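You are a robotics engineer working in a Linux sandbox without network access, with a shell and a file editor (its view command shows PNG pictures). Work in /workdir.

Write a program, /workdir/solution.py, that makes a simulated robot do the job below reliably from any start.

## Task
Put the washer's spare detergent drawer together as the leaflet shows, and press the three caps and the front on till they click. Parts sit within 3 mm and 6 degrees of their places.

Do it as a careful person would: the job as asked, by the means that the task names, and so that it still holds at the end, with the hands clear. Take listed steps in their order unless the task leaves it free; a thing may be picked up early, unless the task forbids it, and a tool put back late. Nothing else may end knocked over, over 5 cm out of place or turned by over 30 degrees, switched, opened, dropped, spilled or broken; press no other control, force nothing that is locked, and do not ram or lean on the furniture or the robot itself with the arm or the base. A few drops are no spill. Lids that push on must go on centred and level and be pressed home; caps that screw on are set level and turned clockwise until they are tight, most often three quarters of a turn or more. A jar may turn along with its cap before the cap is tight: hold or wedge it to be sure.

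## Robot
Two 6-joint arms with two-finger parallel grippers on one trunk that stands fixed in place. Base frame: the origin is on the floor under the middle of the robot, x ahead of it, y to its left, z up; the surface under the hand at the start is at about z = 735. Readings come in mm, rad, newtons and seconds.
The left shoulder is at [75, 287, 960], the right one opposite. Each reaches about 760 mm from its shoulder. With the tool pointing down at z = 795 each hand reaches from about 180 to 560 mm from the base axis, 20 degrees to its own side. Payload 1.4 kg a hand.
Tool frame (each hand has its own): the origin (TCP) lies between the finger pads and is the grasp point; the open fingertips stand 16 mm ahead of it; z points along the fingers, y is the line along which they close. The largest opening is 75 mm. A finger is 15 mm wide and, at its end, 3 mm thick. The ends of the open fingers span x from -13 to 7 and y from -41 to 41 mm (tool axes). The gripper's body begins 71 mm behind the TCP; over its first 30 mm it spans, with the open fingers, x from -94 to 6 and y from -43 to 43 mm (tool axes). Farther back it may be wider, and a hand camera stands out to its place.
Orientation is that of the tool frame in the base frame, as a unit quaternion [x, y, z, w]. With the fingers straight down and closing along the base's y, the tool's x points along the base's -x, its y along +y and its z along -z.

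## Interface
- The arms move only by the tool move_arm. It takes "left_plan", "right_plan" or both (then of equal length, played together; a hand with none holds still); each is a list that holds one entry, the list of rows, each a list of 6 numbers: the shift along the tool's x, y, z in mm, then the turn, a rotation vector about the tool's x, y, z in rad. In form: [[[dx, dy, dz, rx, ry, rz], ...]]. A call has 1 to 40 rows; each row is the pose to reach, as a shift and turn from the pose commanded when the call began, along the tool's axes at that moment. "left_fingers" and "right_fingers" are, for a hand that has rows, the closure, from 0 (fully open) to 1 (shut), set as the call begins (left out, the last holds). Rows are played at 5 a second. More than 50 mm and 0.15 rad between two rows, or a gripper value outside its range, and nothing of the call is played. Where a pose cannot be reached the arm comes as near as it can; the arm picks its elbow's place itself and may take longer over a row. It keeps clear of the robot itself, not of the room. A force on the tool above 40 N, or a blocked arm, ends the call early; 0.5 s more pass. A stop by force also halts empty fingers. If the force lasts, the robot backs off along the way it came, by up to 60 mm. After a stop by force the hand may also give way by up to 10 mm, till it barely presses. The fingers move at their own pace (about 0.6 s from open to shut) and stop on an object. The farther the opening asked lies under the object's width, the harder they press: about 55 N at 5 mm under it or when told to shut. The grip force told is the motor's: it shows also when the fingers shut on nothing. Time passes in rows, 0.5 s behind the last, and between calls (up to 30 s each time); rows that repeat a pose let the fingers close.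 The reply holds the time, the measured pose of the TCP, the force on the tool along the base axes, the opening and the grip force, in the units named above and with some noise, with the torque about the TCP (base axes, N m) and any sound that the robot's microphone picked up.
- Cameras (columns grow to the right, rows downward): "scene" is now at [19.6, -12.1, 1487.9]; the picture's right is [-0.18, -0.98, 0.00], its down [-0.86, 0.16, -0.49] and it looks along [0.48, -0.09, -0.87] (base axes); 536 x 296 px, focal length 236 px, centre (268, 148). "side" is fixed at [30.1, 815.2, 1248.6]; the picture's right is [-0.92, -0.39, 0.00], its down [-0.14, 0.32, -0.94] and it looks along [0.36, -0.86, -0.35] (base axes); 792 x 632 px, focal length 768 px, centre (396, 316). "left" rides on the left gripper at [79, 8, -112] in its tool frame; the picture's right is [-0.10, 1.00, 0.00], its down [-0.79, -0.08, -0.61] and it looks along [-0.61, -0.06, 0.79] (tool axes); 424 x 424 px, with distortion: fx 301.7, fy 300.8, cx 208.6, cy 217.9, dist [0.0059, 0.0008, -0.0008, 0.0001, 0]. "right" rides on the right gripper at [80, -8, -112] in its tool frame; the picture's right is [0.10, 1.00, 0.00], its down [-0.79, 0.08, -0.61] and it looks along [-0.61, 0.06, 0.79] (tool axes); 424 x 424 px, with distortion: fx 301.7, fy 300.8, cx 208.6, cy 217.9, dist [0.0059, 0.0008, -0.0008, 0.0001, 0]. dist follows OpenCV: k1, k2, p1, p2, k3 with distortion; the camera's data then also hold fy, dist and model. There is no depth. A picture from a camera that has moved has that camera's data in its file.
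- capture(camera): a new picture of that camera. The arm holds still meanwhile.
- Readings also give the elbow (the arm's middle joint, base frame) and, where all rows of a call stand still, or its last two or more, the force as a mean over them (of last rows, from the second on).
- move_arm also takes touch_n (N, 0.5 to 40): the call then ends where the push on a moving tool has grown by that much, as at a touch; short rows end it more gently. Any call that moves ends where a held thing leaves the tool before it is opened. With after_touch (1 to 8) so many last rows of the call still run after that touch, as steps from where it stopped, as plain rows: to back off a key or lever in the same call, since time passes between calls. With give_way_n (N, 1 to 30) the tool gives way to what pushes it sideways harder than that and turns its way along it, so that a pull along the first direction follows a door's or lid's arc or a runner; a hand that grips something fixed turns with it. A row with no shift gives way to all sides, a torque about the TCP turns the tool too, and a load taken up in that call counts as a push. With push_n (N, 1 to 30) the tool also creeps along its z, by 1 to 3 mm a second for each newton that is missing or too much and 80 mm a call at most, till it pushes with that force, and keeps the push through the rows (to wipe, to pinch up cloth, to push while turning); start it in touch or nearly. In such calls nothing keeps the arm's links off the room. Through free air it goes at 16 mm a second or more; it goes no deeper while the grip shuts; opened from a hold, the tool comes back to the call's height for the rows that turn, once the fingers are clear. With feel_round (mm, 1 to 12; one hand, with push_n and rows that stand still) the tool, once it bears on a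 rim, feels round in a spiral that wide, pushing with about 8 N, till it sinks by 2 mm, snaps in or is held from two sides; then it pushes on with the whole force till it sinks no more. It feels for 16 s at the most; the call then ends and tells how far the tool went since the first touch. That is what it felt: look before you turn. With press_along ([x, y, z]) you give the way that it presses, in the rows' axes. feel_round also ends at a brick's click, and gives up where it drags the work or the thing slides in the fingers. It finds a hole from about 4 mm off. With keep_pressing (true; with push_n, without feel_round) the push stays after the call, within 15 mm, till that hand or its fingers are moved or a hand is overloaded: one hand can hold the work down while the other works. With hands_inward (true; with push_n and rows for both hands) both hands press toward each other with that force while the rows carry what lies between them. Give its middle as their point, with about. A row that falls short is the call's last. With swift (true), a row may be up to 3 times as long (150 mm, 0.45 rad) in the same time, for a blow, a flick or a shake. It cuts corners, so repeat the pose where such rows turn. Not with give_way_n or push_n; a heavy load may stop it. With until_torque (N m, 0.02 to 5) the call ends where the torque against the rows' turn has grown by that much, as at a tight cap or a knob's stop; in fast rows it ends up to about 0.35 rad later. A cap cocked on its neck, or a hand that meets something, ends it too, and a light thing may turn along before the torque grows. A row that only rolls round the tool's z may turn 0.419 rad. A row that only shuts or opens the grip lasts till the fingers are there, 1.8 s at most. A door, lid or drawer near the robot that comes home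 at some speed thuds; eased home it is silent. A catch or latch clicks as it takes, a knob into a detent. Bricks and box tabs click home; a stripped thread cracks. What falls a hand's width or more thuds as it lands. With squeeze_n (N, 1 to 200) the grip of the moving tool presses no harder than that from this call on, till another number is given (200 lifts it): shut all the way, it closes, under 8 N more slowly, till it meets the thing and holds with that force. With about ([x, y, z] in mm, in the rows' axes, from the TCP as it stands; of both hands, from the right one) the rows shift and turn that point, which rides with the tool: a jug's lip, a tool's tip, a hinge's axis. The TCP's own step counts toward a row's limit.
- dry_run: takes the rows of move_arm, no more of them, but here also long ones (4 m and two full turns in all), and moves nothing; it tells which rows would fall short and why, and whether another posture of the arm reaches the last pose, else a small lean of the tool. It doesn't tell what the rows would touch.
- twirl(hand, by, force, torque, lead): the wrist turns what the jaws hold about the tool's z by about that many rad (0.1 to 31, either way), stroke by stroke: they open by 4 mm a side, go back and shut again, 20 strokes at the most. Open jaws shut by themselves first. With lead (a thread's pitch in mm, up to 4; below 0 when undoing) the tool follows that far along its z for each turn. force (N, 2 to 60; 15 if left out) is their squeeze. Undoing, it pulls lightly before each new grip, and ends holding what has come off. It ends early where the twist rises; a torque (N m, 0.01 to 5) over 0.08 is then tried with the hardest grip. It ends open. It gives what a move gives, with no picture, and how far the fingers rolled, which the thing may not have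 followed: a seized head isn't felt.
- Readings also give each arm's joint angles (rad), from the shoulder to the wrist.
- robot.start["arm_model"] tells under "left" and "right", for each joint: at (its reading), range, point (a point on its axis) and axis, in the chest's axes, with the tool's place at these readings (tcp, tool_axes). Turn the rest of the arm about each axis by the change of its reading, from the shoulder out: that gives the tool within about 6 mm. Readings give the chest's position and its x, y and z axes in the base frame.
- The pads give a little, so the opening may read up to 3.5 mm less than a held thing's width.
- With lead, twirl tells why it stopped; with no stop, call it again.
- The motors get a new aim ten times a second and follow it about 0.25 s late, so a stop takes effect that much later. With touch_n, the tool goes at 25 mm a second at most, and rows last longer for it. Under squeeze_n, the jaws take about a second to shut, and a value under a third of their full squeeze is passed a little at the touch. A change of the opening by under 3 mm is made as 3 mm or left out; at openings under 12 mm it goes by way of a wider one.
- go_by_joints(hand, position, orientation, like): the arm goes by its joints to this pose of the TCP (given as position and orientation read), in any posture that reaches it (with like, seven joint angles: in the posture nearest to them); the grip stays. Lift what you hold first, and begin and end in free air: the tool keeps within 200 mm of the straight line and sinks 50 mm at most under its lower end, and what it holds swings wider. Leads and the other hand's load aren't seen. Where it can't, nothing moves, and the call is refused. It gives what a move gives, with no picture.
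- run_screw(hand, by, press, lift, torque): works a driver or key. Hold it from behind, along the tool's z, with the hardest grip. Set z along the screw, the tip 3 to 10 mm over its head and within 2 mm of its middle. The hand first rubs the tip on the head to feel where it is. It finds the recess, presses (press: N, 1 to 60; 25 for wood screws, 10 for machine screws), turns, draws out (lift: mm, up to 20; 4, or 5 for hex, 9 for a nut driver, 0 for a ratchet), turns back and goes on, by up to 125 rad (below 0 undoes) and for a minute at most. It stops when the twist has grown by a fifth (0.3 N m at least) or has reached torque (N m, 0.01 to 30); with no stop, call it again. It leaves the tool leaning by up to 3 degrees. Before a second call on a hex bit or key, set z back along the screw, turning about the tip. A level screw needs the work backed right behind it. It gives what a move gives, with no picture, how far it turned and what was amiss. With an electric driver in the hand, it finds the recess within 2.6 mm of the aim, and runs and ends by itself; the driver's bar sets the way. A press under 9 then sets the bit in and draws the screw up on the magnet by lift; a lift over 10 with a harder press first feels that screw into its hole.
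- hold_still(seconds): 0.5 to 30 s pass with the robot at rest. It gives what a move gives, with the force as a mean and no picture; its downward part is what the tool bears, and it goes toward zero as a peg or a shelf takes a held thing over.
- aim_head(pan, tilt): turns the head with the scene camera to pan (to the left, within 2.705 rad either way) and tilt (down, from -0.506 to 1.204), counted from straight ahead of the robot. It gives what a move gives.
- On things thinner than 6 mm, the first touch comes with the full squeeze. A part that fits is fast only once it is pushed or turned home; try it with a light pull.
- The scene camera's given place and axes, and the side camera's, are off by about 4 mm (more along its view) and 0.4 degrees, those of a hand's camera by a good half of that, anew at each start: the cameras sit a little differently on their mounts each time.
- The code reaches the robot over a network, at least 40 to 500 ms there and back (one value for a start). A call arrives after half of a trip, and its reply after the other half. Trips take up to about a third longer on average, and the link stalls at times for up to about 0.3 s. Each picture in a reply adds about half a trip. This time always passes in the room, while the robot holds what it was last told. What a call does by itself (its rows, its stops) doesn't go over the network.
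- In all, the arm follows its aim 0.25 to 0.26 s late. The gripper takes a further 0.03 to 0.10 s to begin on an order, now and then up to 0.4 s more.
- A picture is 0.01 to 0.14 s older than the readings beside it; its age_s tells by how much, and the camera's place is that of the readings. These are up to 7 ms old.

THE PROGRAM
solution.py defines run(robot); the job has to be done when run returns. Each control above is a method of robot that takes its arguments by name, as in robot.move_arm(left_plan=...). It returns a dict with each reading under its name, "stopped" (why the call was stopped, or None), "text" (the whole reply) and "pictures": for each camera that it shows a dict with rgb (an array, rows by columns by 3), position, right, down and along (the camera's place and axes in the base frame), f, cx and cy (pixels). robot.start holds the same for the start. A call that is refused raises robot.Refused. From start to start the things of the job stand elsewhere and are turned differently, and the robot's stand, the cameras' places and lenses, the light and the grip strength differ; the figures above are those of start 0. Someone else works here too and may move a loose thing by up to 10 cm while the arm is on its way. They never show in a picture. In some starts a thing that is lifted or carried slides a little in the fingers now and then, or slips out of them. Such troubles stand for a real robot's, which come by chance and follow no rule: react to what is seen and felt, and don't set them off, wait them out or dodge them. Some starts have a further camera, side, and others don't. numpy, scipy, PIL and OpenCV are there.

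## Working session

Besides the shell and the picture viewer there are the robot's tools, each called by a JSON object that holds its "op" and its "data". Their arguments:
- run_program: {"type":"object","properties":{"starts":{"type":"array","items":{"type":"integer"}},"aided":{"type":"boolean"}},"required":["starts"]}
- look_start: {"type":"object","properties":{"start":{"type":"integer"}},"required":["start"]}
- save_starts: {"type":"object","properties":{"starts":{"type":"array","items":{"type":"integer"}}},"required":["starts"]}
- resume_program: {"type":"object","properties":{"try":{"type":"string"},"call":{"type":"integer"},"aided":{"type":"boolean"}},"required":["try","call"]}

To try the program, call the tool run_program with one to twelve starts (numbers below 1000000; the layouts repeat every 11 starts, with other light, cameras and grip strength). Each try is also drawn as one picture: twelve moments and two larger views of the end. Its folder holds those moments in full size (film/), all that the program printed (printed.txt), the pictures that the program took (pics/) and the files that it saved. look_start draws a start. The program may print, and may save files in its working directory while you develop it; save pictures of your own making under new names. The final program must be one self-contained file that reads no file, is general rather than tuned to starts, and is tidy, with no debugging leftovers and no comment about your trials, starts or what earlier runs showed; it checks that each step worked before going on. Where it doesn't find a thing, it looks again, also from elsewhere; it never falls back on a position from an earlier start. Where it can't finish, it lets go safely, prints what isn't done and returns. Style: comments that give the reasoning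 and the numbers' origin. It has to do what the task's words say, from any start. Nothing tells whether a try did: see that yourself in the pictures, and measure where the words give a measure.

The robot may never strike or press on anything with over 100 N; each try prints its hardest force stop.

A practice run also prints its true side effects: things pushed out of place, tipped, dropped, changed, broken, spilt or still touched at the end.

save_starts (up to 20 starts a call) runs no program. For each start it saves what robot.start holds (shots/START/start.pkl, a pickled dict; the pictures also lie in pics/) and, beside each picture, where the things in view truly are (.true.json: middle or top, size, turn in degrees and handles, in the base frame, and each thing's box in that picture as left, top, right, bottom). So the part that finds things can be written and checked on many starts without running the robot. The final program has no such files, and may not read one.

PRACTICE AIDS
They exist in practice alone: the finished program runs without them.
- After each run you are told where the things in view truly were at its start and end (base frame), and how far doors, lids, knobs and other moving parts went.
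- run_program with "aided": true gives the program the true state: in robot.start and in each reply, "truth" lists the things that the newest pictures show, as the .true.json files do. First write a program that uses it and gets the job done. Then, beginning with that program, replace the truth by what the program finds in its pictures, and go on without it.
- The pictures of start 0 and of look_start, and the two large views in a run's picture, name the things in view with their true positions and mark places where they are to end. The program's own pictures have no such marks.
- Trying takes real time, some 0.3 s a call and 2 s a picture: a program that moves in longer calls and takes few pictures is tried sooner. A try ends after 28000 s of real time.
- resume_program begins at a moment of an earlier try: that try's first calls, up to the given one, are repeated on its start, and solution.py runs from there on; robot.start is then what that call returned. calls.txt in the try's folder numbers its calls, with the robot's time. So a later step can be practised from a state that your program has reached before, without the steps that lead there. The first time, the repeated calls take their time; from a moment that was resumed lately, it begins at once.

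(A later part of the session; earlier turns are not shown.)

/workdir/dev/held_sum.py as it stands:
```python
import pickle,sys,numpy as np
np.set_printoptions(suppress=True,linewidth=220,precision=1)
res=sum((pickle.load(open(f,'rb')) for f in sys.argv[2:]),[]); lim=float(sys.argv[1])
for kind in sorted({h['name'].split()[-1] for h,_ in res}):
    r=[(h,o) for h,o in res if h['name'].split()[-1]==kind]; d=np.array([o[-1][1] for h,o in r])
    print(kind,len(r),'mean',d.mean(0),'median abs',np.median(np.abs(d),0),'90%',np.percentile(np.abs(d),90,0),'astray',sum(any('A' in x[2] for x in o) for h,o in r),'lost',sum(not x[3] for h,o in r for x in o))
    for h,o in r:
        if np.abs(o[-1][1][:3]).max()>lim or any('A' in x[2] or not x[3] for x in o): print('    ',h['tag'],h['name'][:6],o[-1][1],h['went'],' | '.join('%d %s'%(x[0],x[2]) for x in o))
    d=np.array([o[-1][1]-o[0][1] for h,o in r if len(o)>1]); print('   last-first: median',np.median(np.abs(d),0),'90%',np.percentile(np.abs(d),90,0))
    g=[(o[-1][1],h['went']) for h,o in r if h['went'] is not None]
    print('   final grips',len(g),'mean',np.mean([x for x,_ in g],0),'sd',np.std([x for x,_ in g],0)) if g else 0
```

```bash
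cd /workdir && sed -n 268,328p src/60_things*; cat /tmp/p1.py; cat /tmp/hv.sh
```

```text
    def best_fit(self, view, thing, trials, others):
        """Fits from each (start, guess, spread); gives the best as (score, pose, information)."""
        best = -np.inf, None, None
        for start, guess, spread in trials:
            pose, share, information = view.fit(thing.figure, start, guess, spread, others, (6, 4, 3, 2, 2))
            step = to_step(inverse(guess) @ pose)
            score = (share * view.agreement(thing.figure, pose, others)
                     - 0.003 * step @ np.linalg.solve(spread, step))
            if score > best[0]:
                best = score, pose, information
        return best

    def fit_near(self, view, thing, guess, spread, others):
        """The best fit among the poses that this forecast allows."""
        pixel = norm(guess[:3, 3]) / view.focal[0]
        reach = int(np.clip(3 * np.sqrt(spread.diagonal()[:3].max()) / pixel, 4, 60))
        starts = guess @ to_pose(SAMPLES[:4 + min(reach, 20)] @ np.linalg.cholesky(spread).T)
        starts = [guess] + [pose for _, pose in view.slide(thing.figure, starts, reach, others)[:3]]
        return self.best_fit(view, thing, [(start, guess, spread) for start in starts], others)

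    def follow(self, view, thing, least=0.35):
        """Looks for a thing where it is believed to be, and learns from it. None if out of sight."""
        guess, slope = thing.seen_from(view.camera)
        others = self.company(view, thing, thing.pose)
        if view.faces(thing.figure, guess, others)[2] < 0.2:
            return None
        # Any fit may be off by 0.15 pixels. Its distance rests on the thing's size in the picture,
        # and light and blur move that by most of a pixel. A held thing shows the same way in every
        # picture, so this error doesn't average out; it counts threefold.
        held = isinstance(thing.parent, Arm)
        middle = carry(guess, thing.figure.middle[None])[0]
        pixel = norm(middle) / view.focal[0]
        ray = middle @ guess[:3, :3] * (2.1 if held else 0.7) * pixel / np.median(thing.figure.half)
        spread = slope @ self.belief.covariance @ slope.T + block_diag(
            EYE * (0.15 * pixel) ** 2 + np.outer(ray, ray), EYE * (0.05 * DEG) ** 2)
        score, pose, information = self.fit_near(view, thing, guess, spread, others)
        FOLLOWED(self, view, thing, score, guess, pose)  # DEV
        # It may have slid in the fingers or been nudged; that is believed if it fits clearly better.
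        if view.camera is not self.head and (held or score < 0.55) and not (thing.host and thing.parent is thing.host):
            astray = 2 * thing.parent.slippage if held else self.doubt(thing, 6, 5)
            wider = spread + thing.noise(astray)
            fit = self.fit_near(view, thing, guess, wider, others)
            if fit[0] > max(least, score + 0.05):
                thing.loosen(astray)
                spread, (score, pose, information) = wider, fit
                LOG('      ASTRAY'); FOLLOWED(self, view, thing, score, guess, pose)  # DEV
        if score > least:
            self.belief.learn(slope, spread, to_step(inverse(guess) @ pose), information)
        return bool(score > least)

    def check_front(self, view):
        """The front's outline suits it just as well when it is turned over; the handle tells."""
        front = self.front
        guess, others = front.seen_from(view.camera)[0], self.company(view, front, front.pose)
        middle = front.shape.middle * Z
        twins = frame(turn(np.pi * np.eye(4, 3, -1)), middle) @ frame(place=-middle)
        fits = [self.fit_near(view, front, guess @ twin, np.diag(spreads(3, 3) ** 2), others) for twin in twins]
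        scores = [score * (0.75 + 0.25 * view.marking(front.shape, pose, others)) for score, pose, _ in fits]
        LOG('      twins', np.round(scores, 2))  # DEV
        if max(scores) > scores[0] + 0.07:
            front.attach(None, twins[np.argmax(scores)])
import os
P=dict(worth=0.3,creep=0.05,gain=0.1,ray=0.,ax=0.5,az=4.,ap=8.,rp=3.,rz=1.,rx=0.5); P.update(eval('dict(%s)'%os.environ.get('P','')))
def follow(self, view, thing, least=0.35):
    guess, slope = thing.seen_from(view.camera)
    others = self.company(view, thing, thing.pose)
    if view.faces(thing.figure, guess, others)[2] < 0.2: return None
    middle = carry(guess, thing.figure.middle[None])[0]
    pixel = norm(middle) / view.focal[0]
    ray = middle @ guess[:3, :3] * P['ray'] * pixel / np.median(thing.figure.half)
    spread = slope @ self.belief.covariance @ slope.T + block_diag(EYE * (0.15 * pixel) ** 2 + np.outer(ray, ray), EYE * (0.05 * DEG) ** 2)
    score, pose, information = self.fit_near(view, thing, guess, spread, others)
    lib3.FOLLOWED(self, view, thing, score, guess, pose)
    arm=thing.parent
    astray = spreads((P['ax'],0.1,P['az']),(2*thing.grips[arm.grip].rock,P['ap'],0.3))
    wider = spread + thing.noise(astray)
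    fit = self.fit_near(view, thing, guess, wider, others)
    notes.append('(%+.2f)'%(fit[0]-score))
    if fit[0] > max(least, score + P['gain']):
        thing.loosen(astray); spread, (score, pose, information) = wider, fit; notes.append('A')
    if score > least:
        hold=np.linalg.inv(spread); step=to_step(inverse(guess) @ pose); w=P['worth']
        step=w*np.linalg.solve(w*information+hold,(information+hold)@step)
        self.belief.learn(slope, spread, step, w*information)
    return bool(score > least)
Scene.follow=follow
Arm.slippage=property(lambda s: 5*P['creep']*spreads((0.6,0.1,2.2),(s.held.grips[s.grip].rock,5,0.2)))
ROCK=lambda arm,part,grip: part.loosen(spreads((P['rx'],0.1,P['rz']),(5,P['rp'],0.2)))
cd /workdir; export OMP_NUM_THREADS=1 P="$1"
python3 dev/held.py /tmp/h21.pkl $2 /tmp/r1.pkl /tmp/p1.py & python3 dev/held.py /tmp/h22.pkl $2 /tmp/r2.pkl /tmp/p1.py; wait; python3 dev/held_sum.py ${3:-4} /tmp/r1.pkl /tmp/r2.pkl | cut -c1-200
```

```bash
cd /workdir && sed -n 1,280p src/80_job.py
```

```text
# ----------------------------------------------------------------- the job

SQUEEZE = 35        # N; keeps a part straight when its edge meets a rim, and spares thin plastic
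SWIVEL = 3          # N; lets a part turn between the fingertips
STRONGEST = 38      # N; push fits need up to 25, the joints' friction takes the rest
SEARCH_SPOTS = np.transpose(grid((280, 430, 580), range(-450, 451, 180)))      # a look covers 13 cm round each
DRAGGED = spreads((3, 3, 0), (0, 0, 1))     # how the shell gives way to a part that is put in


class Job:
    def __init__(self, robot):
        self.scene = Scene(robot)
        self.arms = self.scene.arms

    # Moving about

    def park(self, arm):
        if np.abs(arm.q - arm.parking).max() > 5 * DEG:
            arm.move(route(self.scene, arm, arm.parking, arm.width))

    def travel(self, arm, goal, width=None):
        """Only one arm at a time is over the table, so the two can't meet."""
        for other in self.arms:
            if other is not arm:
                self.park(other)
        arm.move(route(self.scene, arm, goal, max(width or 0, arm.width)), width)

    def lower(self, arm, tool):
        """Goes straight down to `tool`, or till something bears the hand. No step asks for more
        than 7 mm, which press with about 4 N."""
        while (height := arm.pose[2, 3] - tool[2, 3]) > 2:
            arm.line(shift(z=max(height - 7, 0)) @ tool, speed=4)
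            LOG('   lower', round(height, 1), (arm.pose[:3, 3] - tool[:3, 3]).round(1))  # DEV
            if arm.pose[2, 3] - tool[2, 3] > height - 2:
                break

    # Looking

    def look(self, arm, *things, seek=False):
        """Takes a picture and finds these things in it; `sharp` then tells which were found.
        With `seek` the last one is searched for if it isn't where it was."""
        scene, view = self.scene, self.scene.photograph(arm)
        SNAP(scene, arm, things, seek)  # DEV
        for thing in dict.fromkeys(things):
            if thing is arm.held:
                thing.loosen(arm.slippage / 5)
            # The head camera can't tell how a small thing lies, so that is searched for anew.
            sure = thing.known and (thing.sharp or thing.parent or thing is scene.shell)
            thing.sharp = bool(sure and scene.follow(view, thing))
        thing = things[-1]
        if seek and not thing.sharp:
            thing.sharp = scene.search(view, thing)
        if thing is scene.front and thing.sharp and thing.parent is None:
            scene.check_front(view)
        SEEN(scene, view)  # DEV
        return thing.sharp

    def inspect(self, part, arms=None, distance=110, tries=3):
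        """Looks at a part from above. If it doesn't show, looks again from another side: at best
        from square to the earlier ones, since a thin part may have been edge-on."""
        scene, sides = self.scene, np.zeros((0, 2))
        near = [scene.shell] * bool(scene.shell.known and norm(part.centre - scene.shell.centre) < 200)

        def cost(way):
            price, arm, q = way
            alike = sides @ arm.forward(q)[:2, 0]
            return price + norm(q - arm.q) / 2 + (6 * alike ** 2 + 6 * np.maximum(alike, 0)).sum()

        for _ in range(tries):
            ways = [way for way in vantages(scene, part.centre, distance + part.shape.half[2])
                    if way[1] in (arms or self.arms) and not way[1].held]
            if not ways:
                break
            _, arm, q = min(ways, key=cost)
            sides = np.vstack([sides, arm.forward(q)[:2, 0]])
            self.travel(arm, q, FULL_WIDTH)
            if self.look(arm, *near, part, seek=True):
                return True
        return False

    def review(self):
        """Checks with the head camera that nothing has been moved, and finds what has."""
        scene = self.scene
        for arm in self.arms:
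            self.park(arm)
        view = scene.overview()
        for part in scene.parts:
            if part.parent is None and not (part.known and scene.follow(view, part, 0.2) is not False):
                part.sharp = False
                scene.adopt(view, part, scene.hunt(view, part, part.ways, 0.25)[1])
        scene.map_obstacles(view)
        SEEN(scene, view)  # DEV

    def find(self, part):
        """Finds a part afresh: at its last place, else where the head camera shows it, else all
        over the table, from that last place outward."""
        last = part.centre[:2]
        if part.parent not in self.scene.stands:
            part.attach(None)
        part.sharp = False
        if self.inspect(part):
            return
        part.lose(last)
        self.review()
        if part.known and self.inspect(part):
            return
        for spot in sorted(SEARCH_SPOTS, key=lambda spot: norm(spot - last)):
            part.lose(spot)
            if self.inspect(part, tries=1):
                return
        part.lose(last)
        raise Trouble(f'the {part.name} is not to be seen')

    def begin(self):
        scene = self.scene
        for arm in self.arms:
            arm.move([HIGH + (arm.q[0], 0, 0, 0, 0, 0), arm.parking], FULL_WIDTH)
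        if not any(scene.survey(scene.overview(pan)) for pan in (0, 0.25, -0.25)):
            raise Trouble('the board with the parts is not to be seen')
        for arm in self.arms:
            for share in 0, 0.3, -0.3, 1:
                self.travel(arm, HIGH + share * (arm.parking - HIGH))
                if scene.calibrate(arm):
                    break
            # The shell is large and full of edges, so a look at it tells much of the arm's errors.
            self.inspect(scene.shell, [arm], 150, 2)

    # Picking and placing

    def reach_for(self, part, aim):
        """Brings the open fingers to 26 mm before the grip that `aim()` plans. The plan stands
        unless a look shows the part elsewhere."""
        if not part.sharp:
            hop = aim()
            if not (part.known and np.isfinite(hop.cost) and self.inspect(part, [hop.arm], tries=1)):
                self.find(part)
        for _ in range(5):
            hop, planned = aim(), part.pose
            if not np.isfinite(hop.cost):
                raise Blocked(part)
            arm, tool = hop.arm, hop.symmetry @ hop.grip.tool
            width = openings(self.scene, hop.grip, (part.pose @ tool)[None], [part])[1][0]
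            LOG('  hop', part.name, arm.side, round(hop.cost, 1), hop.grip.width, width, 'lean', round(np.arccos(-(part.pose @ tool)[2, 2]) / DEG), 'last', hop.last, hop.end[:3, 3].round())  # DEV
            self.travel(arm, arm.solve(part.pose @ tool @ shift(z=-HOVER)), width)
            if self.look(arm, part) and close(part.pose, planned, 20, 15):
                planned = part.pose
                arm.move([arm.solve(part.pose @ tool @ shift(z=-26))], speed=15)
                if self.look(arm, part) and close(part.pose, planned, 8, 8):
                    return hop
            if not part.sharp:
                part.failures[arm.number, hop.number] += 0.5
                self.find(part)
        raise Trouble(f'the {part.name} doesn\'t keep still')

    def close_on(self, arm, tool, grip):
        arm.line(tool)
        arm.creep(tool)
        if grip.sink:
            self.lower(arm, shift(z=-grip.sink) @ tool)
        # A part that shifts as the fingers shut may halt the arm; their opening tells what came of it.
        bear(arm.squeeze, SQUEEZE)
        LOG('   gripped', arm.width, grip.width, (to_step(inverse(tool) @ arm.pose) / spreads(1, 1)).round(1))  # DEV
        # The pads give by up to 3.5 mm.
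        if not max(1.2, grip.width - 4) < arm.width < grip.width + 2:
            raise Trouble('the part isn\'t rightly between the fingers')

    def pick(self, part, aim):
        """Takes a part with the grip that `aim()` plans for it, and lifts it."""
        hop = self.reach_for(part, aim)
        arm, grip, width = hop.arm, hop.grip, hop.arm.width
        part.attach(part.parent, hop.symmetry)
        part.failures[arm.number, hop.number] += 1      # till the grip has proved good
        try:
            self.close_on(arm, part.pose @ grip.tool, grip)
        except Trouble:
            part.sharp = False
            self.withdraw(arm, width)
            raise
        # The fingers centre the part and square it up; it keeps its place between them.
        part.source = part.pose
        part.attach(arm)
        offset = to_step(part.local @ grip.tool) * (1, 0, 1, 0, 1, 0)
        part.put(arm, to_pose(offset) @ inverse(grip.tool), spreads((1.2, 0.3, 1.2), (0.5, 2, 0.5)))
        arm.held, arm.grip = part, hop.number
        if grip.rock > 1:
            part.loosen(arm.slippage)
        arm.line(shift(z=HOVER) @ arm.pose)
        part.failures[arm.number, hop.number] -= self.look(arm, part)
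        return hop

    def withdraw(self, arm, width):
        arm.open(min(width, FULL_WIDTH))
        arm.line(arm.pose @ shift(z=-HOVER))

    def release(self, arm, width):
        part, arm.held = arm.held, None
        part.attach(None)
        self.withdraw(arm, width)

    def set_down(self, arm, pose):
        scene, part = self.scene, arm.held
        self.travel(arm, arm.solve(shift(z=HOVER) @ pose @ inverse(part.local)))
        self.look(arm, part)
        arm.line(shift(z=8) @ pose @ inverse(part.local))
        self.look(arm, part)
        self.lower(arm, shift(z=-18) @ pose @ inverse(part.local))
        LOG('   set down', (to_step(inverse(pose) @ part.pose) / spreads(1, 1)).round(1))  # DEV
        self.release(arm, arm.width + 20)
        if scene.rests(part, pose):
            part.put(None, scene.settled(part, part.pose), spreads((3, 3, 0.4), (0.3, 0.3, 3)))
            part.sharp = True
            self.look(arm, part)
        else:
            self.find(part)

    def convey(self, part, aim):
        """Hop by hop till the last one, which is returned with the part in the hand."""
        for _ in range(8):
            hop = aim() if part.parent in self.arms else self.pick(part, aim)
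            if not np.isfinite(hop.cost):
                raise Blocked(part)
            if hop.last:
                return hop
            self.set_down(hop.arm, hop.end)
        raise Trouble(f'the {part.name} won\'t come nearer')

    def set_aside(self, part):
        """Takes a part to the open table. If no grip can lay it down level, it is let go aslant to
        find its own rest; if there is no room, it is put back."""
        def aim():
            up = part.pose[2, :3]
            steady = max(np.vstack([rest[2] @ part.symmetries[:, :3, :3] for rest in part.rests[:part.steady]]), key=up.dot)
            for share in 1, 0.5, 0:
                hop = plan(self.scene, part, spare_places(self.scene, part, [upward(unit(up + share * (steady - up)))]))
                if np.isfinite(hop.cost):
                    return hop
            return plan(self.scene, part, part.source[None]) if part.parent in self.arms else hop

        hop = self.convey(part, aim)
        self.set_down(hop.arm, hop.end)

    def make_way(self, part):
        """Does something about a part that can't be taken to its seat. If it can be gripped, it is
        fetched out; else the nearest thing that keeps the fingers from it is moved. The shell is
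        moved if that is the thing, or if the seat is out of reach."""
        scene = self.scene

        def free_of(other):
            ignore = other, *(p for p in scene.parts if p.done and other is scene.shell)
            return np.isfinite(pick_costs(scene, part, ignore)[0]).any()

        if part.parent in self.arms:
            return self.set_aside(part)
        if part.host and np.isinf(seat_costs(scene, part, part.host.pose @ part.seat[None])).all():
            return self.bring_shell(part)
        loose = [p for p in scene.parts if p.parent is None and p.known]
        other = next(filter(free_of, [part, *sorted(loose, key=lambda p: norm(p.centre - part.centre))]), None)
        if other is None:
            self.find(part)
        elif other is scene.shell or other.parent:
            self.bring_shell(part)
        else:
            self.set_aside(other)

    def bring_shell(self, away_from=None):
        scene, held = self.scene, self.scene.shell.parent
        sites, prices, crowds = shell_sites(scene)
        good = [i for i, crowd in enumerate(crowds) if away_from not in crowd and not (held and crowd)]
        if not good:
            raise Trouble('there is no room for the drawer')
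        scene.site = sites[good[0]]
        for part in crowds[good[0]]:
            self.set_aside(part)
        good = [i for i in good if set(crowds[i]) <= set(crowds[good[0]])]
        hop = self.convey(scene.shell, lambda: plan(scene, scene.shell, sites[good], prices[good] - prices[good[0]]))
        self.set_down(hop.arm, hop.end)
        scene.site = scene.shell.pose
        scene.shell.done |= scene.shell.sharp
```

```bash
cd /workdir && sed -n 280,540p src/80_job.py
```

```text
        scene.shell.done |= scene.shell.sharp

    def stand_up(self, divider):
        """A divider that lies flat can be taken only by its edges, square to the fingers. Held
        lightly by its tab, with its foot against the board's edge, it swivels between the
        fingertips as the hand swings it upright."""
        scene = self.scene
        # The arm that raises it has to reach its slot too, even if it ends somewhat askew.
        upright = [grip.width == TAB and not grip.sink for grip in divider.grips]
        seating = np.minimum(seat_costs(scene, divider, scene.shell.pose @ divider.seat[None])[0][:, upright], 80)
        extra = np.where([grip.width == TAB for grip in divider.grips], seating.mean(1, keepdims=True) - seating.min(), np.inf)
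        hop = self.convey(divider, lambda: plan(scene, divider, *ledges(scene, divider), extra=extra))
        arm, ledge = hop.arm, inverse(scene.board.pose) @ hop.end
        inward = -unit(hop.end[:3, 2] * (1, 1, 0))
        self.travel(arm, arm.solve(frame(place=HOVER * Z - 10 * inward) @ hop.end @ inverse(divider.local)))
        self.look(arm, scene.board, divider)
        slanted = scene.board.pose @ ledge
        self.lower(arm, frame(place=-10 * inward) @ slanted @ inverse(divider.local))
        arm.squeeze(SWIVEL)
        # The pivot is where the fingertips pinch it; at the end the fingers point along the tab.
        pivot = shift(z=FINGER[0, 0] - 1.5)
        across = inverse(divider.local) @ pivot
        along = frame(align(across[:3, 2], -Z) @ across[:3, :3], across[2, 3] * Z)
        upright = frame(align(slanted[:3, 2], Z) @ slanted[:3, :3], slanted[:3, 3])
        # The arm is soft, so the command leads by what the hand has lagged; 1 cm pushes with 2 N.
        # While the divider is nearly flat, only that push keeps its foot from riding over the edge.
        lead = 0.
        for share in 0, 0, 0.2, 0.4, 0.7, 1, 1:
            tool = between(slanted, upright, share) @ between(across, along, share) @ inverse(pivot)
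            arm.line(frame(place=lead * inward + (1 - share) * (10 * inward - 4 * Z)) @ tool, speed=4)
            lead = np.clip(lead + (tool - arm.pose)[:3, 3] @ inward, 0, 15)
            LOG('   swing', share, round(lead, 1), round((arm.pose - tool)[:3, 3] @ inward, 1), round((arm.pose - tool)[2, 3], 1))  # DEV
        arm.squeeze(SQUEEZE)
        divider.put(arm, pivot @ inverse(along), spreads((3, 0.3, 4), (1, 12, 1)))
        arm.line(shift(z=HOVER) @ arm.pose)
        if not self.look(arm, divider):
            raise Trouble(f'the {divider.name} hasn\'t come upright')
        LOG('   stood up', (to_step(divider.local @ along @ inverse(pivot)) / spreads(1, 1)).round(1), along[2, 3].round())  # DEV

    # Fitting

    def seat_plan(self, part):
        return plan(self.scene, part, (part.host.pose @ part.seat)[None], host=part.host)

    def seat_tool(self, part, hook, aside, z, tip):
        """The tool's pose that holds a part z above its entry, with these shares of the hook's
        offset and tip."""
        tipped = frame(turn(tip * hook.tip), hook.corner + aside * hook.clear + (part.entry + z) * Z)
        return part.host.pose @ part.seat @ tipped @ frame(place=-hook.corner) @ inverse(part.local)

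    def watch(self, arm):
        """Looks at the held part and at its seat, if need be again from 8 cm higher."""
        part = arm.held
        for _ in range(2):
            if self.look(arm, self.scene.shell, part.host, part) and part.host.sharp:
                return
            arm.line(shift(z=80) @ arm.pose)
        raise Trouble(f'the {part.name} or its seat is not to be seen')

    def thread(self, arm, hook):
        """Tries to get the held part past the rim of its seat; tells whether it went in."""
        part = arm.held
        tool = partial(self.seat_tool, part, hook)
        self.travel(arm, arm.solve(tool(1, hook.lead + 25, 1)))
        self.watch(arm)
        for _ in range(3):
            corner = carry(part.local, hook.corner[None])[0]
            arm.settle(tool(1, hook.lead + 6, 1), corner, 1)
            self.watch(arm)
            miss = carry(arm.pose, corner[None])[0] - carry(tool(1, hook.lead + 6, 1), corner[None])[0]
            LOG('   miss', miss.round(2), hook.corner.round())  # DEV
            if norm(miss[:2]) < 1.5:
                break
        arm.descend(miss[2] + 9 + hook.lead / 2)
        LOG('   dipped', (to_step(inverse(tool(0, 0, 1) @ part.local @ frame(place=hook.corner)) @ part.pose @ frame(place=hook.corner)) / spreads(1, 1)).round(1))  # DEV
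        # Leaning on the rim with 5 mm of command gives about 1 N, too little to move the shell.
        snug = -5 / norm(hook.clear)
        arm.line(tool(snug, hook.lead / 2 - 5, 1), tool(snug, -7, 0.3), tool(snug / 2, -8, 0), speed=3)
        LOG('   hooked', (part.offset() - part.entry * np.eye(6)[2]).round(1))  # DEV
        for wiggle in False, True:
            if wiggle:
                share = np.linspace(0, 1, 19)[1:]
                spiral = (rz(share * 6 * np.pi) @ X) * (2 + 6 * share[:, None])
                arm.line(*frame(place=spiral) @ tool(0, part.offset()[2] - part.entry - 4, 0), speed=3)
                LOG('   wiggled', (part.offset() - part.entry * np.eye(6)[2]).round(1))  # DEV
            self.lower(arm, tool(0, part.stop - 7 - part.entry, 0))
            LOG('   went', part.offset().round(1))  # DEV
            if part.offset()[2] < (part.entry + part.stop) / 2:
                # A thin part can also go down beside its seat, or else it has dragged the shell along.
                if wiggle or norm(part.offset()[:2]) > 3.8:
                    self.scene.shell.loosen(DRAGGED)
                    self.look(arm, self.scene.shell, part.host, part)
                if norm(part.offset()[:2]) < 3.8:
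                    return True
                break
            if part.snaps and not wiggle:
                part.sound(part.entry, part.entry + hook.lead)
        part.loosen(arm.slippage / 2)
        arm.line(shift(z=part.entry - part.offset()[2] + hook.lead + 20) @ arm.pose)
        return False

    def fit_in(self, hop):
        """Puts the held part into its seat, as far as it goes by itself."""
        arm, part = hop.arm, hop.arm.held
        seat, end = part.host.pose @ part.seat, hop.end @ hop.grip.tool @ part.local
        part.attach(arm, min(part.symmetries, key=lambda turned: norm(end @ turned - seat)))

        def cost(hook):
            """A corner on the camera's side is seen best."""
            return reach_costs(arm, self.seat_tool(part, hook, 0, 0, 1)) - unit(hook.corner) @ part.local[0, :3]

        best = sorted(part.hooks, key=cost)[:3]
        part.failures[arm.number, arm.grip] += 1        # tells against this grip if there is another try
        if not any(self.thread(arm, hook) for hook in (best * 6)[:6]):
            raise Trouble(f'the {part.name} won\'t go in')
        height = part.offset()[2]
        self.release(arm, arm.width + 12)
        self.check_seat(arm, part, height)

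    def check_seat(self, arm, part, height):
        """Looks how a part sits that was let go or pressed at this height; that may shift the shell."""
        snapped = part.snaps and any(arm.snapped for arm in self.arms)
        self.scene.shell.loosen(DRAGGED)
        part.sit(*((0, 0.3) if snapped else (max(height, 0), 2)))
        if not self.look(arm, self.scene.shell, part.host, part) and not snapped:
            self.find(part)
        part.snaps &= not snapped
        LOG('   rests', part.offset().round(2), part.snaps)  # DEV

    def press_home(self, part):
        """Presses on a part's crown with the shut fingertips."""
        def crown():
            return carry(part.pose, part.crown[None])[0]

        def cost(way):
            """The command runs ahead of the bent arm, and it too has to keep clear of the trunk.
            The tips are 12 mm wide along the tool's x; that goes across a divider's thin edge."""
            price, arm, q = way
            balls, bent = hand_balls(0), arm.forward(q + arm.bend(q, STRONGEST, Z * FINGER[0, 0]))
            price += max((balls[:, 3] - trunk_distance(carry(bent, balls[:, :3]))).max(), 0)
            return price + norm(q - arm.q) + 10 * (part in self.scene.dividers) * abs(bent[:3, 0] @ part.pose[:3, 1])

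        ways = vantages(self.scene, crown(), FINGER[0, 0] + 25, 0, (0,))
        if not ways:
            raise Blocked(part)
        _, arm, q = min(ways, key=cost)
        self.travel(arm, q, 0)
        for _ in range(2):
            if not self.look(arm, self.scene.shell, part.host, part):
                return self.find(part)
            touch = frame(arm.true_pose(q)[:3, :3], crown() + Z * FINGER[0, 0])
            arm.settle(shift(z=4) @ touch, Z * FINGER[0, 0], 1.2)
        arm.descend(arm.pose[2, 3] - touch[2, 3] + 3)
        way = part.offset()[2]
        # A hard landing may halt the arm; the look tells what came of it.
        bear(arm.press, touch, np.inf if part.snaps else way - 1.5, STRONGEST)
        height = way + min(arm.pose[2, 3] - touch[2, 3], 0)
        arm.line(shift(z=HOVER) @ arm.pose)
        self.check_seat(arm, part, height)

    def install(self, part):
        LOG('PART', part.name)  # DEV
        scene = self.scene
        if not part.known or (part.seated and not part.sharp):
            self.find(part)
        # If the shell has been pushed up to the board, that would keep the front from going down.
        under = carry(scene.shell.pose @ part.in_shell, part.shape.corners)
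        if (scene.level(*under.T[:2]) > under[:, 2] + 3).any():
            return self.bring_shell()
        if part.parent in self.arms or not part.seated:
            if part in scene.dividers and part.parent not in scene.stands and not self.seat_plan(part).last:
                self.stand_up(part)
            self.fit_in(self.convey(part, lambda: self.seat_plan(part)))
        # The task allows 3 mm, and a look is good to about 1. A snap can pass unheard between two
        # calls, so after three full presses a look that shows no gap will do.
        for allowed in 1.2, 2, 2.5:
            if part.seated and (part.snaps or part.offset()[2] > allowed):
                self.press_home(part)
        if not part.seated or part.offset()[2] > (1 if part.snaps else 2.5):
            self.find(part)
            raise Trouble(f'the {part.name} isn\'t home')
        part.done = True
        part.sit(0, 0.3)
        self.scene.take_stock()
        for arm in self.arms:
            arm.snapped = False

    # Putting things right

    def recover(self, wanted=()):
        """Finds what has fallen or been moved, and sets down what is still held, unless it is wanted."""
        for arm in self.arms:
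            if arm.holding:
                arm.line(shift(z=HOVER) @ arm.pose)
                self.look(arm, arm.held)
            elif part := arm.held:
                self.release(arm, arm.width + 12)
                part.lose(part.centre[:2])
                self.find(part)
        self.review()
        for arm in self.arms:
            if arm.held and not (arm.held in wanted and arm.held.sharp):
                self.set_aside(arm.held)

    def advance(self, step, tries):
        """One more try at a step of the leaflet, with the part that has had the fewest."""
        part = min(step, key=tries.get)
        try:
            # What hasn't gone in after two tries with one grip is set down and taken anew.
            self.recover([p for p in step if tries[p] % 3 < 2])
            if part.host is None:
                return self.bring_shell()
            part = min(step, key=lambda p: (p.parent not in self.arms, tries[p], not p.seated, self.seat_plan(p).cost))
            self.install(part)
        except Blocked as blocked:
            LOG('BLOCKED', blocked)  # DEV
            self.make_way(blocked.part)
        finally:
            tries[part] += 1

    def assemble(self):
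        scene = self.scene
        self.begin()
        tries = dict.fromkeys(scene.parts, 0)
        for step in [scene.shell], scene.dividers, scene.inserts, scene.caps, [scene.front]:
            while left := [part for part in step if not part.done and tries[part] < 12]:
                bear(self.advance, left, tries)
            if not all(part.done for part in step):
                return

    def work(self):
        bear(self.assemble)
        for _ in range(3):
            if any(arm.held for arm in self.arms):
                bear(self.recover)
        for arm in self.arms:
            bear(self.park, arm)
        missing = [part.name for part in self.scene.parts if not part.done]
        print('Not done: ' + ', '.join(missing) if missing else 'The drawer is put together.')


def bear(action, *arguments):
    """Does something, and only reports it if it goes wrong. That also covers a refused call or a
    fit that breaks down: whatever happens, the hands have to end empty and clear."""
    try:
        action(*arguments)
    except Exception as trouble:
        print(trouble)
        LOG('TROUBLE', trouble if isinstance(trouble, Trouble) else 'CRASH ' + traceback.format_exc())  # DEV
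        if not isinstance(trouble, Trouble): print('CRASH', traceback.format_exc()[-300:])  # DEV


def run(robot):
    Job(robot).work()
```

```bash
cd /workdir && cat src/70_plan.py src/25_parts.py
```

```text
# ---------------------------------------------------------------- planning

HOVER = 45.         # how far a hand stands off before it grips, and lifts after
HOP = 12.           # the cost of one more pick and place, against that of awkward grips
ROOMY = 150.        # a gap beyond which more room is of no use
Hop = namedtuple('Hop', 'cost arm grip number symmetry end last')


@lru_cache
def hand_balls(width):
    """The hand as balls (x, y, z, radius); farther from the tips they have more margin."""
    balls = [(x, y, -86, 23) for x, y in zip(*grid((-79, -44, -9), (-45, -15, 15, 45)))]
    balls += [(-44, 0, -120, 40), (-44, 0, -166, 48), (40, 0, -105, 23), (80, 0, -111, 32)]     # wrist, camera
    for z in (14.5, 9, 2, -6, -15, -25, -36, -48, -60):
        least, thick = (np.interp(-z, -FINGER[:, 0], FINGER[:, k]) for k in (1, 2))
        for x in np.linspace(least + thick / 2, 5.5 - thick / 2, 2 + int((5.5 - least) / (8 + thick))):
            balls += [(x, side * (width + thick) / 2, z, thick / 2 + (30 - z) / 18) for side in (-1, 1)]
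    return np.array(balls)


def load_balls(thing, pose=frame()):
    """A thing's bounding box as a lattice of small balls."""
    spans = [np.linspace(-half, half, 2 + int(half / 10)) for half in thing.shape.half]
    return np.insert(carry(pose, thing.shape.middle + np.transpose(grid(*spans))), 3, 0, axis=1)


def lookup(chart, points):
    """A map over PLAN at these points."""
    cells = np.clip((points[..., :2] - PLAN[0]) / CELL + 0.5, 0, np.subtract(PLAN_SIZE, 1)).astype(int)
    return chart[cells[..., 0], cells[..., 1]]


def box_distance(points, half):
    beyond = np.abs(points) - half
    return norm(np.maximum(beyond, 0), axis=-1) + np.minimum(beyond.max(-1), 0)


def trunk_distance(points):
    """The plate that carries the arms ends at x = 135, z = 895; the robot keeps 3 cm off it."""
    return norm(np.maximum(points[..., ::2] - (135, 895), 0), axis=-1) - 30


def gaps(scene, poses, balls, ignore=(), hollow=False):
    """The least distance from these balls, at each pose, to anything. Ignoring the board
    ignores the table as well. Things count as solid boxes unless `hollow` is set."""
    things = [(inverse(t.pose), t.shape) for t in scene.things if t.known and t not in ignore]
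    span = norm(balls[:, :3], axis=1).max() + ROOMY
    found = [np.zeros(0)]
    for first in range(0, len(poses), 500):
        some = poses[first:first + 500]
        points = carry(some, balls[:, :3])
        z = points[..., 2]
        # Laundry and other strange things are taken to be 11 cm high.
        gap = np.hypot(lookup(scene.room, points), np.maximum(z - TABLE_TOP - 110, 0))
        gap = np.minimum(gap, trunk_distance(points))
        if scene.board not in ignore:
            gap = np.minimum(gap, z - TABLE_TOP)
        for into, shape in things:
            near = norm(carry(into, some[:, :3, 3]) - shape.middle, axis=1) < span + norm(shape.half)
            local = carry(into, points[near])
            distance = box_distance(local - shape.middle, shape.half)
            if hollow:
                close = distance - balls[:, 3] < 6
                distance[close] = np.min([box_distance(local[close] - middle, half) for middle, half in shape.boxes], 0)
            gap[near] = np.minimum(gap[near], distance)
        found.append(np.minimum((gap - balls[:, 3]).min(1), ROOMY))
    return np.concatenate(found)


def route(scene, arm, goal, width):
    """Joint angles on the way to `goal`, drawn up and in no farther than is needed."""
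    balls = hand_balls(round(width))
    if arm.held:
        balls = np.vstack([balls, load_balls(arm.held, arm.held.local)])
    ways = []
    for lift in (0, 0.15, 0.3, 0.5, 0.75, 1):
        raised = [q + lift * (HIGH - q) * (0, 1, 1, 1, 1, 0) for q in (arm.q, goal)]
        way = densify([arm.q, *raised, goal])
        poses = arm.true_pose(way)
        gap = gaps(scene, poses, balls, [arm.held])
        # Under way the arm strays by up to 2 cm; near the ends it is slow and strays less.
        allowed = [gap[end] - 4 + 0.25 * norm(poses[:, :3, 3] - poses[end, :3, 3], axis=1) for end in (0, -1)]
        ways.append(((gap - np.minimum(np.minimum(*allowed), 30)).min(), way))
        if ways[-1][0] >= 0:
            break
    return max(ways, key=lambda entry: entry[0])[1]


def reach_costs(arm, tools):
    """What these tool poses cost an arm: leaning is imprecise, and so is a joint near its end."""
    q = arm.solve(np.array([tools, tools @ shift(z=-HOVER), shift(z=HOVER) @ tools]))
    slack = arm.slack(q).min(0) / DEG
    lean = np.arccos(np.clip(-tools[..., 2, 2], -1, 1)) / DEG
    # Farther than 20 cm over to the other side, the forearm nears the other arm's base.
    own_side = tools[..., 1, 3] * np.sign(arm.base[1]) > -200
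    # The robot guards its trunk by the poses as they are read.
    bulk = hand_balls(0)[:16]
    clear = (trunk_distance(carry(arm.forward(q), bulk[:, :3])) > bulk[:, 3]).all((0, -1))
    return np.where((slack > 3) & own_side & clear, (lean / 25) ** 2 + np.maximum(15 - slack, 0) / 4, np.inf)


def openings(scene, grip, tools, ignore):
    """The gaps round the hand when it is about to grip, and how wide it opens for that: in a tight
    spot only 4 mm a side, which counts as 3 mm less room."""
    widths = np.array([grip.opening, min(grip.width + 8, FULL_WIDTH)])
    found = np.array([gaps(scene, tools, hand_balls(width), ignore, True) for width in widths])
    found[1] = np.minimum(found[1], 5) - 3
    return found.max(0), widths[found.argmax(0)]


def grip_costs(scene, part, grips, poses, ignore, purpose):
    """The cost of each grip by (pose, arm, grip), and the number of the symmetry that gives it.
    The purpose is to 'pick' a part, to 'place' it or to 'seat' it."""
    costs = np.full((len(poses), 2, len(grips), len(part.symmetries)), np.inf)
    for number, grip in enumerate(grips):
        tools = poses[:, None] @ part.symmetries @ grip.tool
        lean = np.arccos(np.clip(-tools[..., 2, 2], -1, 1)) / DEG
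        # Leaning over a divider's slot, the hand would meet the shell's walls.
        upright = lean < (35 if purpose == 'seat' and part in scene.dividers else 56)
        if not upright.any():
            continue
        tools, lean = tools[upright], lean[upright]
        cost = np.array([reach_costs(arm, tools) for arm in scene.arms])
        reached = np.isfinite(cost).any(0)
        if purpose == 'pick':
            gap = openings(scene, grip, tools[reached], ignore)[0]
        else:
            width = round(grip.width + 8) if purpose == 'seat' else grip.opening
            gap = gaps(scene, tools[reached], hand_balls(width), ignore)
        # The balls are stouter than the hand, so a small overlap is at worst a light touch.
        cost[:, reached] += np.where(gap > -4, np.maximum(6 - gap, 0) + 6 * np.maximum(-gap, 0), np.inf)
        # A part goes into its seat best with its plain grip and the fingers straight down.
        cost += 20 * grip.cost + lean / 2 if purpose == 'seat' else grip.cost
        for side in 0, 1:
            costs[:, side, number][upright] = cost[side]
    return costs.min(-1), costs.argmin(-1)


def pick_costs(scene, part, ignore=()):
    """The cost by (arm, grip) of picking a part where it is, and the symmetries for that."""
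    costs, turns = grip_costs(scene, part, part.grips, part.pose[None], (part, *ignore), 'pick')
    return costs[0] + 6 * part.failures, turns[0]


def seat_costs(scene, part, seats):
    return grip_costs(scene, part, part.grips, seats, scene.parts, 'seat')[0]


def spare_places(scene, part, rests):
    """Resting poses at the roomiest spots within easy reach: to the left, middle and right."""
    x, y = grid(np.arange(260, 501, 20.), np.arange(-460, 461, 20.))
    spots = frame(place=np.c_[x, y, scene.level(x, y) + 15])
    size = norm(np.sort(part.shape.half)[1:])
    room = gaps(scene, spots, np.zeros((1, 4)), (part, scene.board))
    if part is not scene.shell:
        room = np.minimum(room, box_distance(carry(inverse(scene.site), spots[:, :3, 3]), (150, 75, 99)))
    level = (np.abs(scene.inside_board(x, y)) > size + 5) & (lookup(scene.top, spots[:, :3, 3]) > size + 15)
    # Both arms can lean and turn the hand most freely about 33 cm from their bases.
    merit = np.where(level & (room > size + 15), room - 0.3 * np.abs(np.hypot(x - 60, np.abs(y) - 300) - 330), -np.inf)
    places = []
    for zone in (y > 100, np.abs(y) <= 100, y < -100):
        for _ in range(4):
            best = np.where(zone, merit, -np.inf).argmax()
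            if zone[best] and np.isfinite(merit[best]):
                zone = zone & (np.hypot(x - x[best], y - y[best]) > 70)
                places += [part.resting(rest, x[best], y[best], scene.level(x[best], y[best]), yaw * DEG)
                           for rest in rests for yaw in range(0, 360, 15 if part is scene.front else 30)
                           if abs(rest[2, 2]) < 0.9 or yaw < 360 / len(part.symmetries)]
    return np.reshape(places, (-1, 4, 4))


def plan(scene, part, goals, prices=0., host=None, extra=None):
    """The first hop of the cheapest chain of picks and places that takes a part to one of
    `goals`. These are its seat if `host` is given; `extra` adds costs by (arm, grip) to the last hop."""
    if not len(goals):
        return Hop(np.inf, *[None] * 5, False)
    grips, numbers = part.grips, np.arange(len(part.grips))
    if part.parent in scene.arms:
        # The grip that it has, as the pictures show it, is one more grip and the only one to begin with.
        arm = part.parent
        grips, numbers = [*grips, grips[arm.grip]._replace(tool=inverse(part.local))], [*numbers, arm.grip]
        start, symmetry = np.full((2, len(grips)), np.inf), np.zeros((2, len(grips)), int)
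        start[arm.number, -1] = 0
    else:
        start, symmetry = pick_costs(scene, part)
        for side, arm in enumerate(scene.arms):
            # A hand that is already there is left there, unless another grip is clearly better.
            tools = part.pose @ part.symmetries[symmetry[side]] @ [grip.tool for grip in grips]
            start[side] += 1.5 * np.minimum(norm(arm.solve(tools) - arm.q, axis=1) / (45 * DEG), 1)
    ignore, purpose = ((part, scene.shell, host), 'seat') if host else ((part,), 'place')
    costs, turns = grip_costs(scene, part, grips, goals, ignore, purpose)
    if extra is not None:
        costs += extra[:, numbers]
    ends, values = goals, np.zeros(len(goals)) + prices
    if (start + (costs + values[:, None, None]).min(0)).min() > HOP and np.isfinite(start).any():
        places = spare_places(scene, part, part.rests[:part.steady])
        more = grip_costs(scene, part, grips, places, (part,), 'place')
        ends, costs, turns = (np.concatenate(pair) for pair in zip((goals, costs, turns), (places, *more)))
        values = np.r_[values, np.full(len(places), np.inf)]
        for _ in range(5):
            onward = (costs + values[:, None, None]).min(0)[:, :len(part.grips)] + 6 * part.failures
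            values[len(goals):] = HOP + (more[0][..., :len(part.grips)] + onward).min((1, 2))
    total = start + costs + values[:, None, None]
    end, side, grip = np.unravel_index(total.argmin(), total.shape)
    return Hop(total.min(), scene.arms[side], grips[grip], numbers[grip], part.symmetries[symmetry[side, grip]],
               ends[end] @ part.symmetries[turns[end, side, grip]], end < len(goals) and total.min() < np.inf)


def shell_sites(scene):
    """Level places for the drawer that lie lengthwise between the arms, with what each costs,
    and for each the loose parts that are in the way."""
    x, y, yaw = grid(np.arange(240, 421, 10.), np.arange(-60, 61, 20.), np.r_[-120:-59:5, 60:121:5] * DEG)
    poses = frame(rz(yaw), np.c_[x, y, scene.level(x, y)])
    outline = np.vstack([load_balls(scene.shell), load_balls(scene.front, scene.front.seat)])
    points = carry(poses, outline[outline[:, 2] < 3, :3])
    inside = scene.inside_board(points[..., 0], points[..., 1])
    # The front reaches down to 2 mm over the table, so it has to keep off the board's edge as well.
    level = ((inside.min(1) > 0) | (inside.max(1) < -10)) & (lookup(scene.top, points).min(1) > 5)
    prices = np.abs(x - 300) / 20 + np.abs(y) / 20 + np.abs(np.cos(yaw)) * 4
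    prices = (prices + np.maximum(18 - np.abs(inside).min(1), 0))[level]
    poses = poses[level]
    fixed = gaps(scene, poses, outline, (scene.board, *scene.parts))
    loose = [part for part in scene.parts[1:] if part.known and part.parent is None]
    near = [gaps(scene, poses, outline, [t for t in scene.things if t is not part]) for part in loose]
    near = np.reshape(near, (len(loose), len(poses))).T
    crowding = near < np.minimum(fixed, 25)[:, None]
    prices += np.maximum(30 - fixed, 0) + 2 * HOP * crowding.sum(1)
    order = np.array([i for i in np.argsort(prices) if fixed[i] > 8][:120], int)
    poses, prices, crowding = poses[order], prices[order], crowding[order]
    for part in (*scene.dividers, *scene.inserts, scene.front):
        if not part.done:
            # A divider can't stand on the table, so its first grip has to serve for its slot too.
            start = np.minimum(pick_costs(scene, part, [scene.shell])[0], 200 if part.parent in scene.stands else HOP)
            prices += np.minimum((start + seat_costs(scene, part, poses @ part.seat)).min((1, 2)), 200)
    order = np.argsort(prices)
    return poses[order], prices[order], [list(itertools.compress(loose, row)) for row in crowding[order]]


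def ledges(scene, divider):
    """Poses in which a divider slants by 25 degrees with its foot against the board's edge, where
    there is room to raise it, and what each costs."""
    half, feet = scene.board.shape.half, []
    for quarter in range(4):
        across, along = half[quarter % 2], half[1 - quarter % 2]
        feet += [scene.board.pose @ frame(rz(quarter * 90 * DEG)) @ shift(-across - 1.4, y)
                 for y in np.arange(40 - along, along - 39, 20)]
    feet = np.array(feet)
    room = gaps(scene, feet, np.array([(0, 0, 40, 30), (-45, 0, 40, 30)]), (divider, scene.board))
    # It ends with the fingers straight down over the edge, the camera to either side.
    ends = [feet @ frame(DOWN @ rz(roll), 55 * Z) for roll in (0, np.pi)]
    prices = np.min([reach_costs(arm, tools) for arm in scene.arms for tools in ends], 0) + np.maximum(40 - room, 0) / 4
    fit = (room > 10) & np.isfinite(prices) & (lookup(scene.top, (feet @ shift(x=-60))[:, :3, 3]) > 0)
    return feet[fit] @ frame(ry(-65 * DEG), 1.2 * Z), prices[fit]


def vantages(scene, point, distance, width=FULL_WIDTH, leans=(0, 15, 30, 45), ignore=()):
    """Ways to point a hand at a place from this far off, as (cost, arm, joint angles)."""
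    found = []
    roll, lean = grid(np.arange(0, 360, 30) * DEG, np.array(leans) * DEG)
    for arm in scene.arms:
        bearing = np.arctan2(*(point - arm.base)[1::-1])
        tools = frame(rz(bearing) @ ry(-lean) @ DOWN @ rz(roll), point) @ shift(z=-distance)
        q = arm.solve(tools)
        fit = (arm.slack(q) > 5 * DEG) & (gaps(scene, tools, hand_balls(width), ignore) > 10)
        costs = (lean / (25 * DEG)) ** 2 + np.maximum(15 - arm.slack(q) / DEG, 0) / 4
        costs += max(-point[1] * np.sign(arm.base[1]), 0) / 100
        found += [(cost, arm, angles) for cost, angles in zip(costs[fit], q[fit])]
    return sorted(found, key=lambda entry: entry[0])


# The parts' sizes were measured by fitting these solids to hand-camera pictures.
# Each has its origin in the middle of its underside.

POCKETS = {GREEN: -81., YELLOW: -6., BLUE: 69.}     # x in the shell, told by the floor labels
SLOTS = -54.2, 30.
FLOOR = 3.


def shell_solids():
    walls = [(-120, 120, -62.5, 62.5, 0, FLOOR), (-119, 108, -1, 2, 1, 35)]
    walls += [(-120, 120, y, y + 3, 0, 35) for y in (-62.5, 59.5)]
    walls += [(x, x + 3, -62.5, 62.5, 0, 35) for x in (-120, 117)]
    walls += [(x, x + 3, 1, 61, 1, 35) for x in (-45, 30, 105)]
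    walls += [(x + side * 2.4, x + side * 4.4, y, y + 4.6, 1, 31.6)
              for x in SLOTS for side in (-1, 1) for y in (-60.5, -4.6)]
    labels = [(box(x - 30, x + 30, 8.75, 52.75, 1, 3.35), colour) for colour, x in POCKETS.items()]
    return [(box(*wall), WHITE) for wall in walls] + labels


def insert_solids(colour):
    solids = [box(-35.2, 35.2, -28, 28, 0, 3), drum(10, 1, 5.5), drum(4.5, 1, 38.8)]
    solids += [box(-35.2, 35.2, side * 25.2, side * 28, 0, 45.7) for side in (-1, 1)]
    solids += [box(side * 32.4, side * 35.2, -28, 28, 0, 45.7) for side in (-1, 1)]
    return [(solid, colour) for solid in solids]


def cap_solids(colour):
    """A tube with a white ring round it, and a head with a rounded rim."""
    head = np.vstack([drum(11.8, 38.5, 40.9), drum(10.8, 40.9, 41.8)])
    return [(drum(8.75, 0, 12.5), colour), (drum(8.6, 1, 38), WHITE), (drum(8.75, 14.1, 39), colour), (head, colour)]


def front_solids():
    """A plate with a bridge, a tongue that hangs from it and two cheeks; a stripe and the handle."""
    body = [(-3.8, 13.3, -71.8, 71.8, 0, 52.7), (-13.3, 13.3, -71.8, 71.8, 33, 52.7),
            (-13.3, -9.3, -52.4, 52.4, 19.5, 35)]
    body += [(-13.3, 13.3, side * 64.2, side * 71.8, 0, 52.7) for side in (-1, 1)]
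    return [(box(*part), WHITE) for part in body] + [
        (box(-4.1, 5.5, -60.3, 60.3, 52, 53), GREY), (chamfered(9, 20.7, -45, 45, 29.2, 38.8, 2), GREY)]


DIVIDER = [(box(-1.35, 1.35, -28.4, 28.4, 0, 31.7), GREY), (box(-1.35, 1.35, -14.7, 14.7, 1, 55.9), GREY)]
STAND = [(box(*part), WOOD) for side in (-1, 1) for part in (
    (side * 2.4, side * 7, -34.1, 34.1, 0, 11.5), (-7, 7, side * 29.3, side * 34.1, 0, 11.5))]
BOARD = [(box(-380, 380, -117.5, 117.5, 0, 9), WOOD)]
PEG = [(drum(4.5, 0, 12), WOOD)]
LEAFLET = [(box(0, 3, -215, 215, 0, 310), PRINT)]
```

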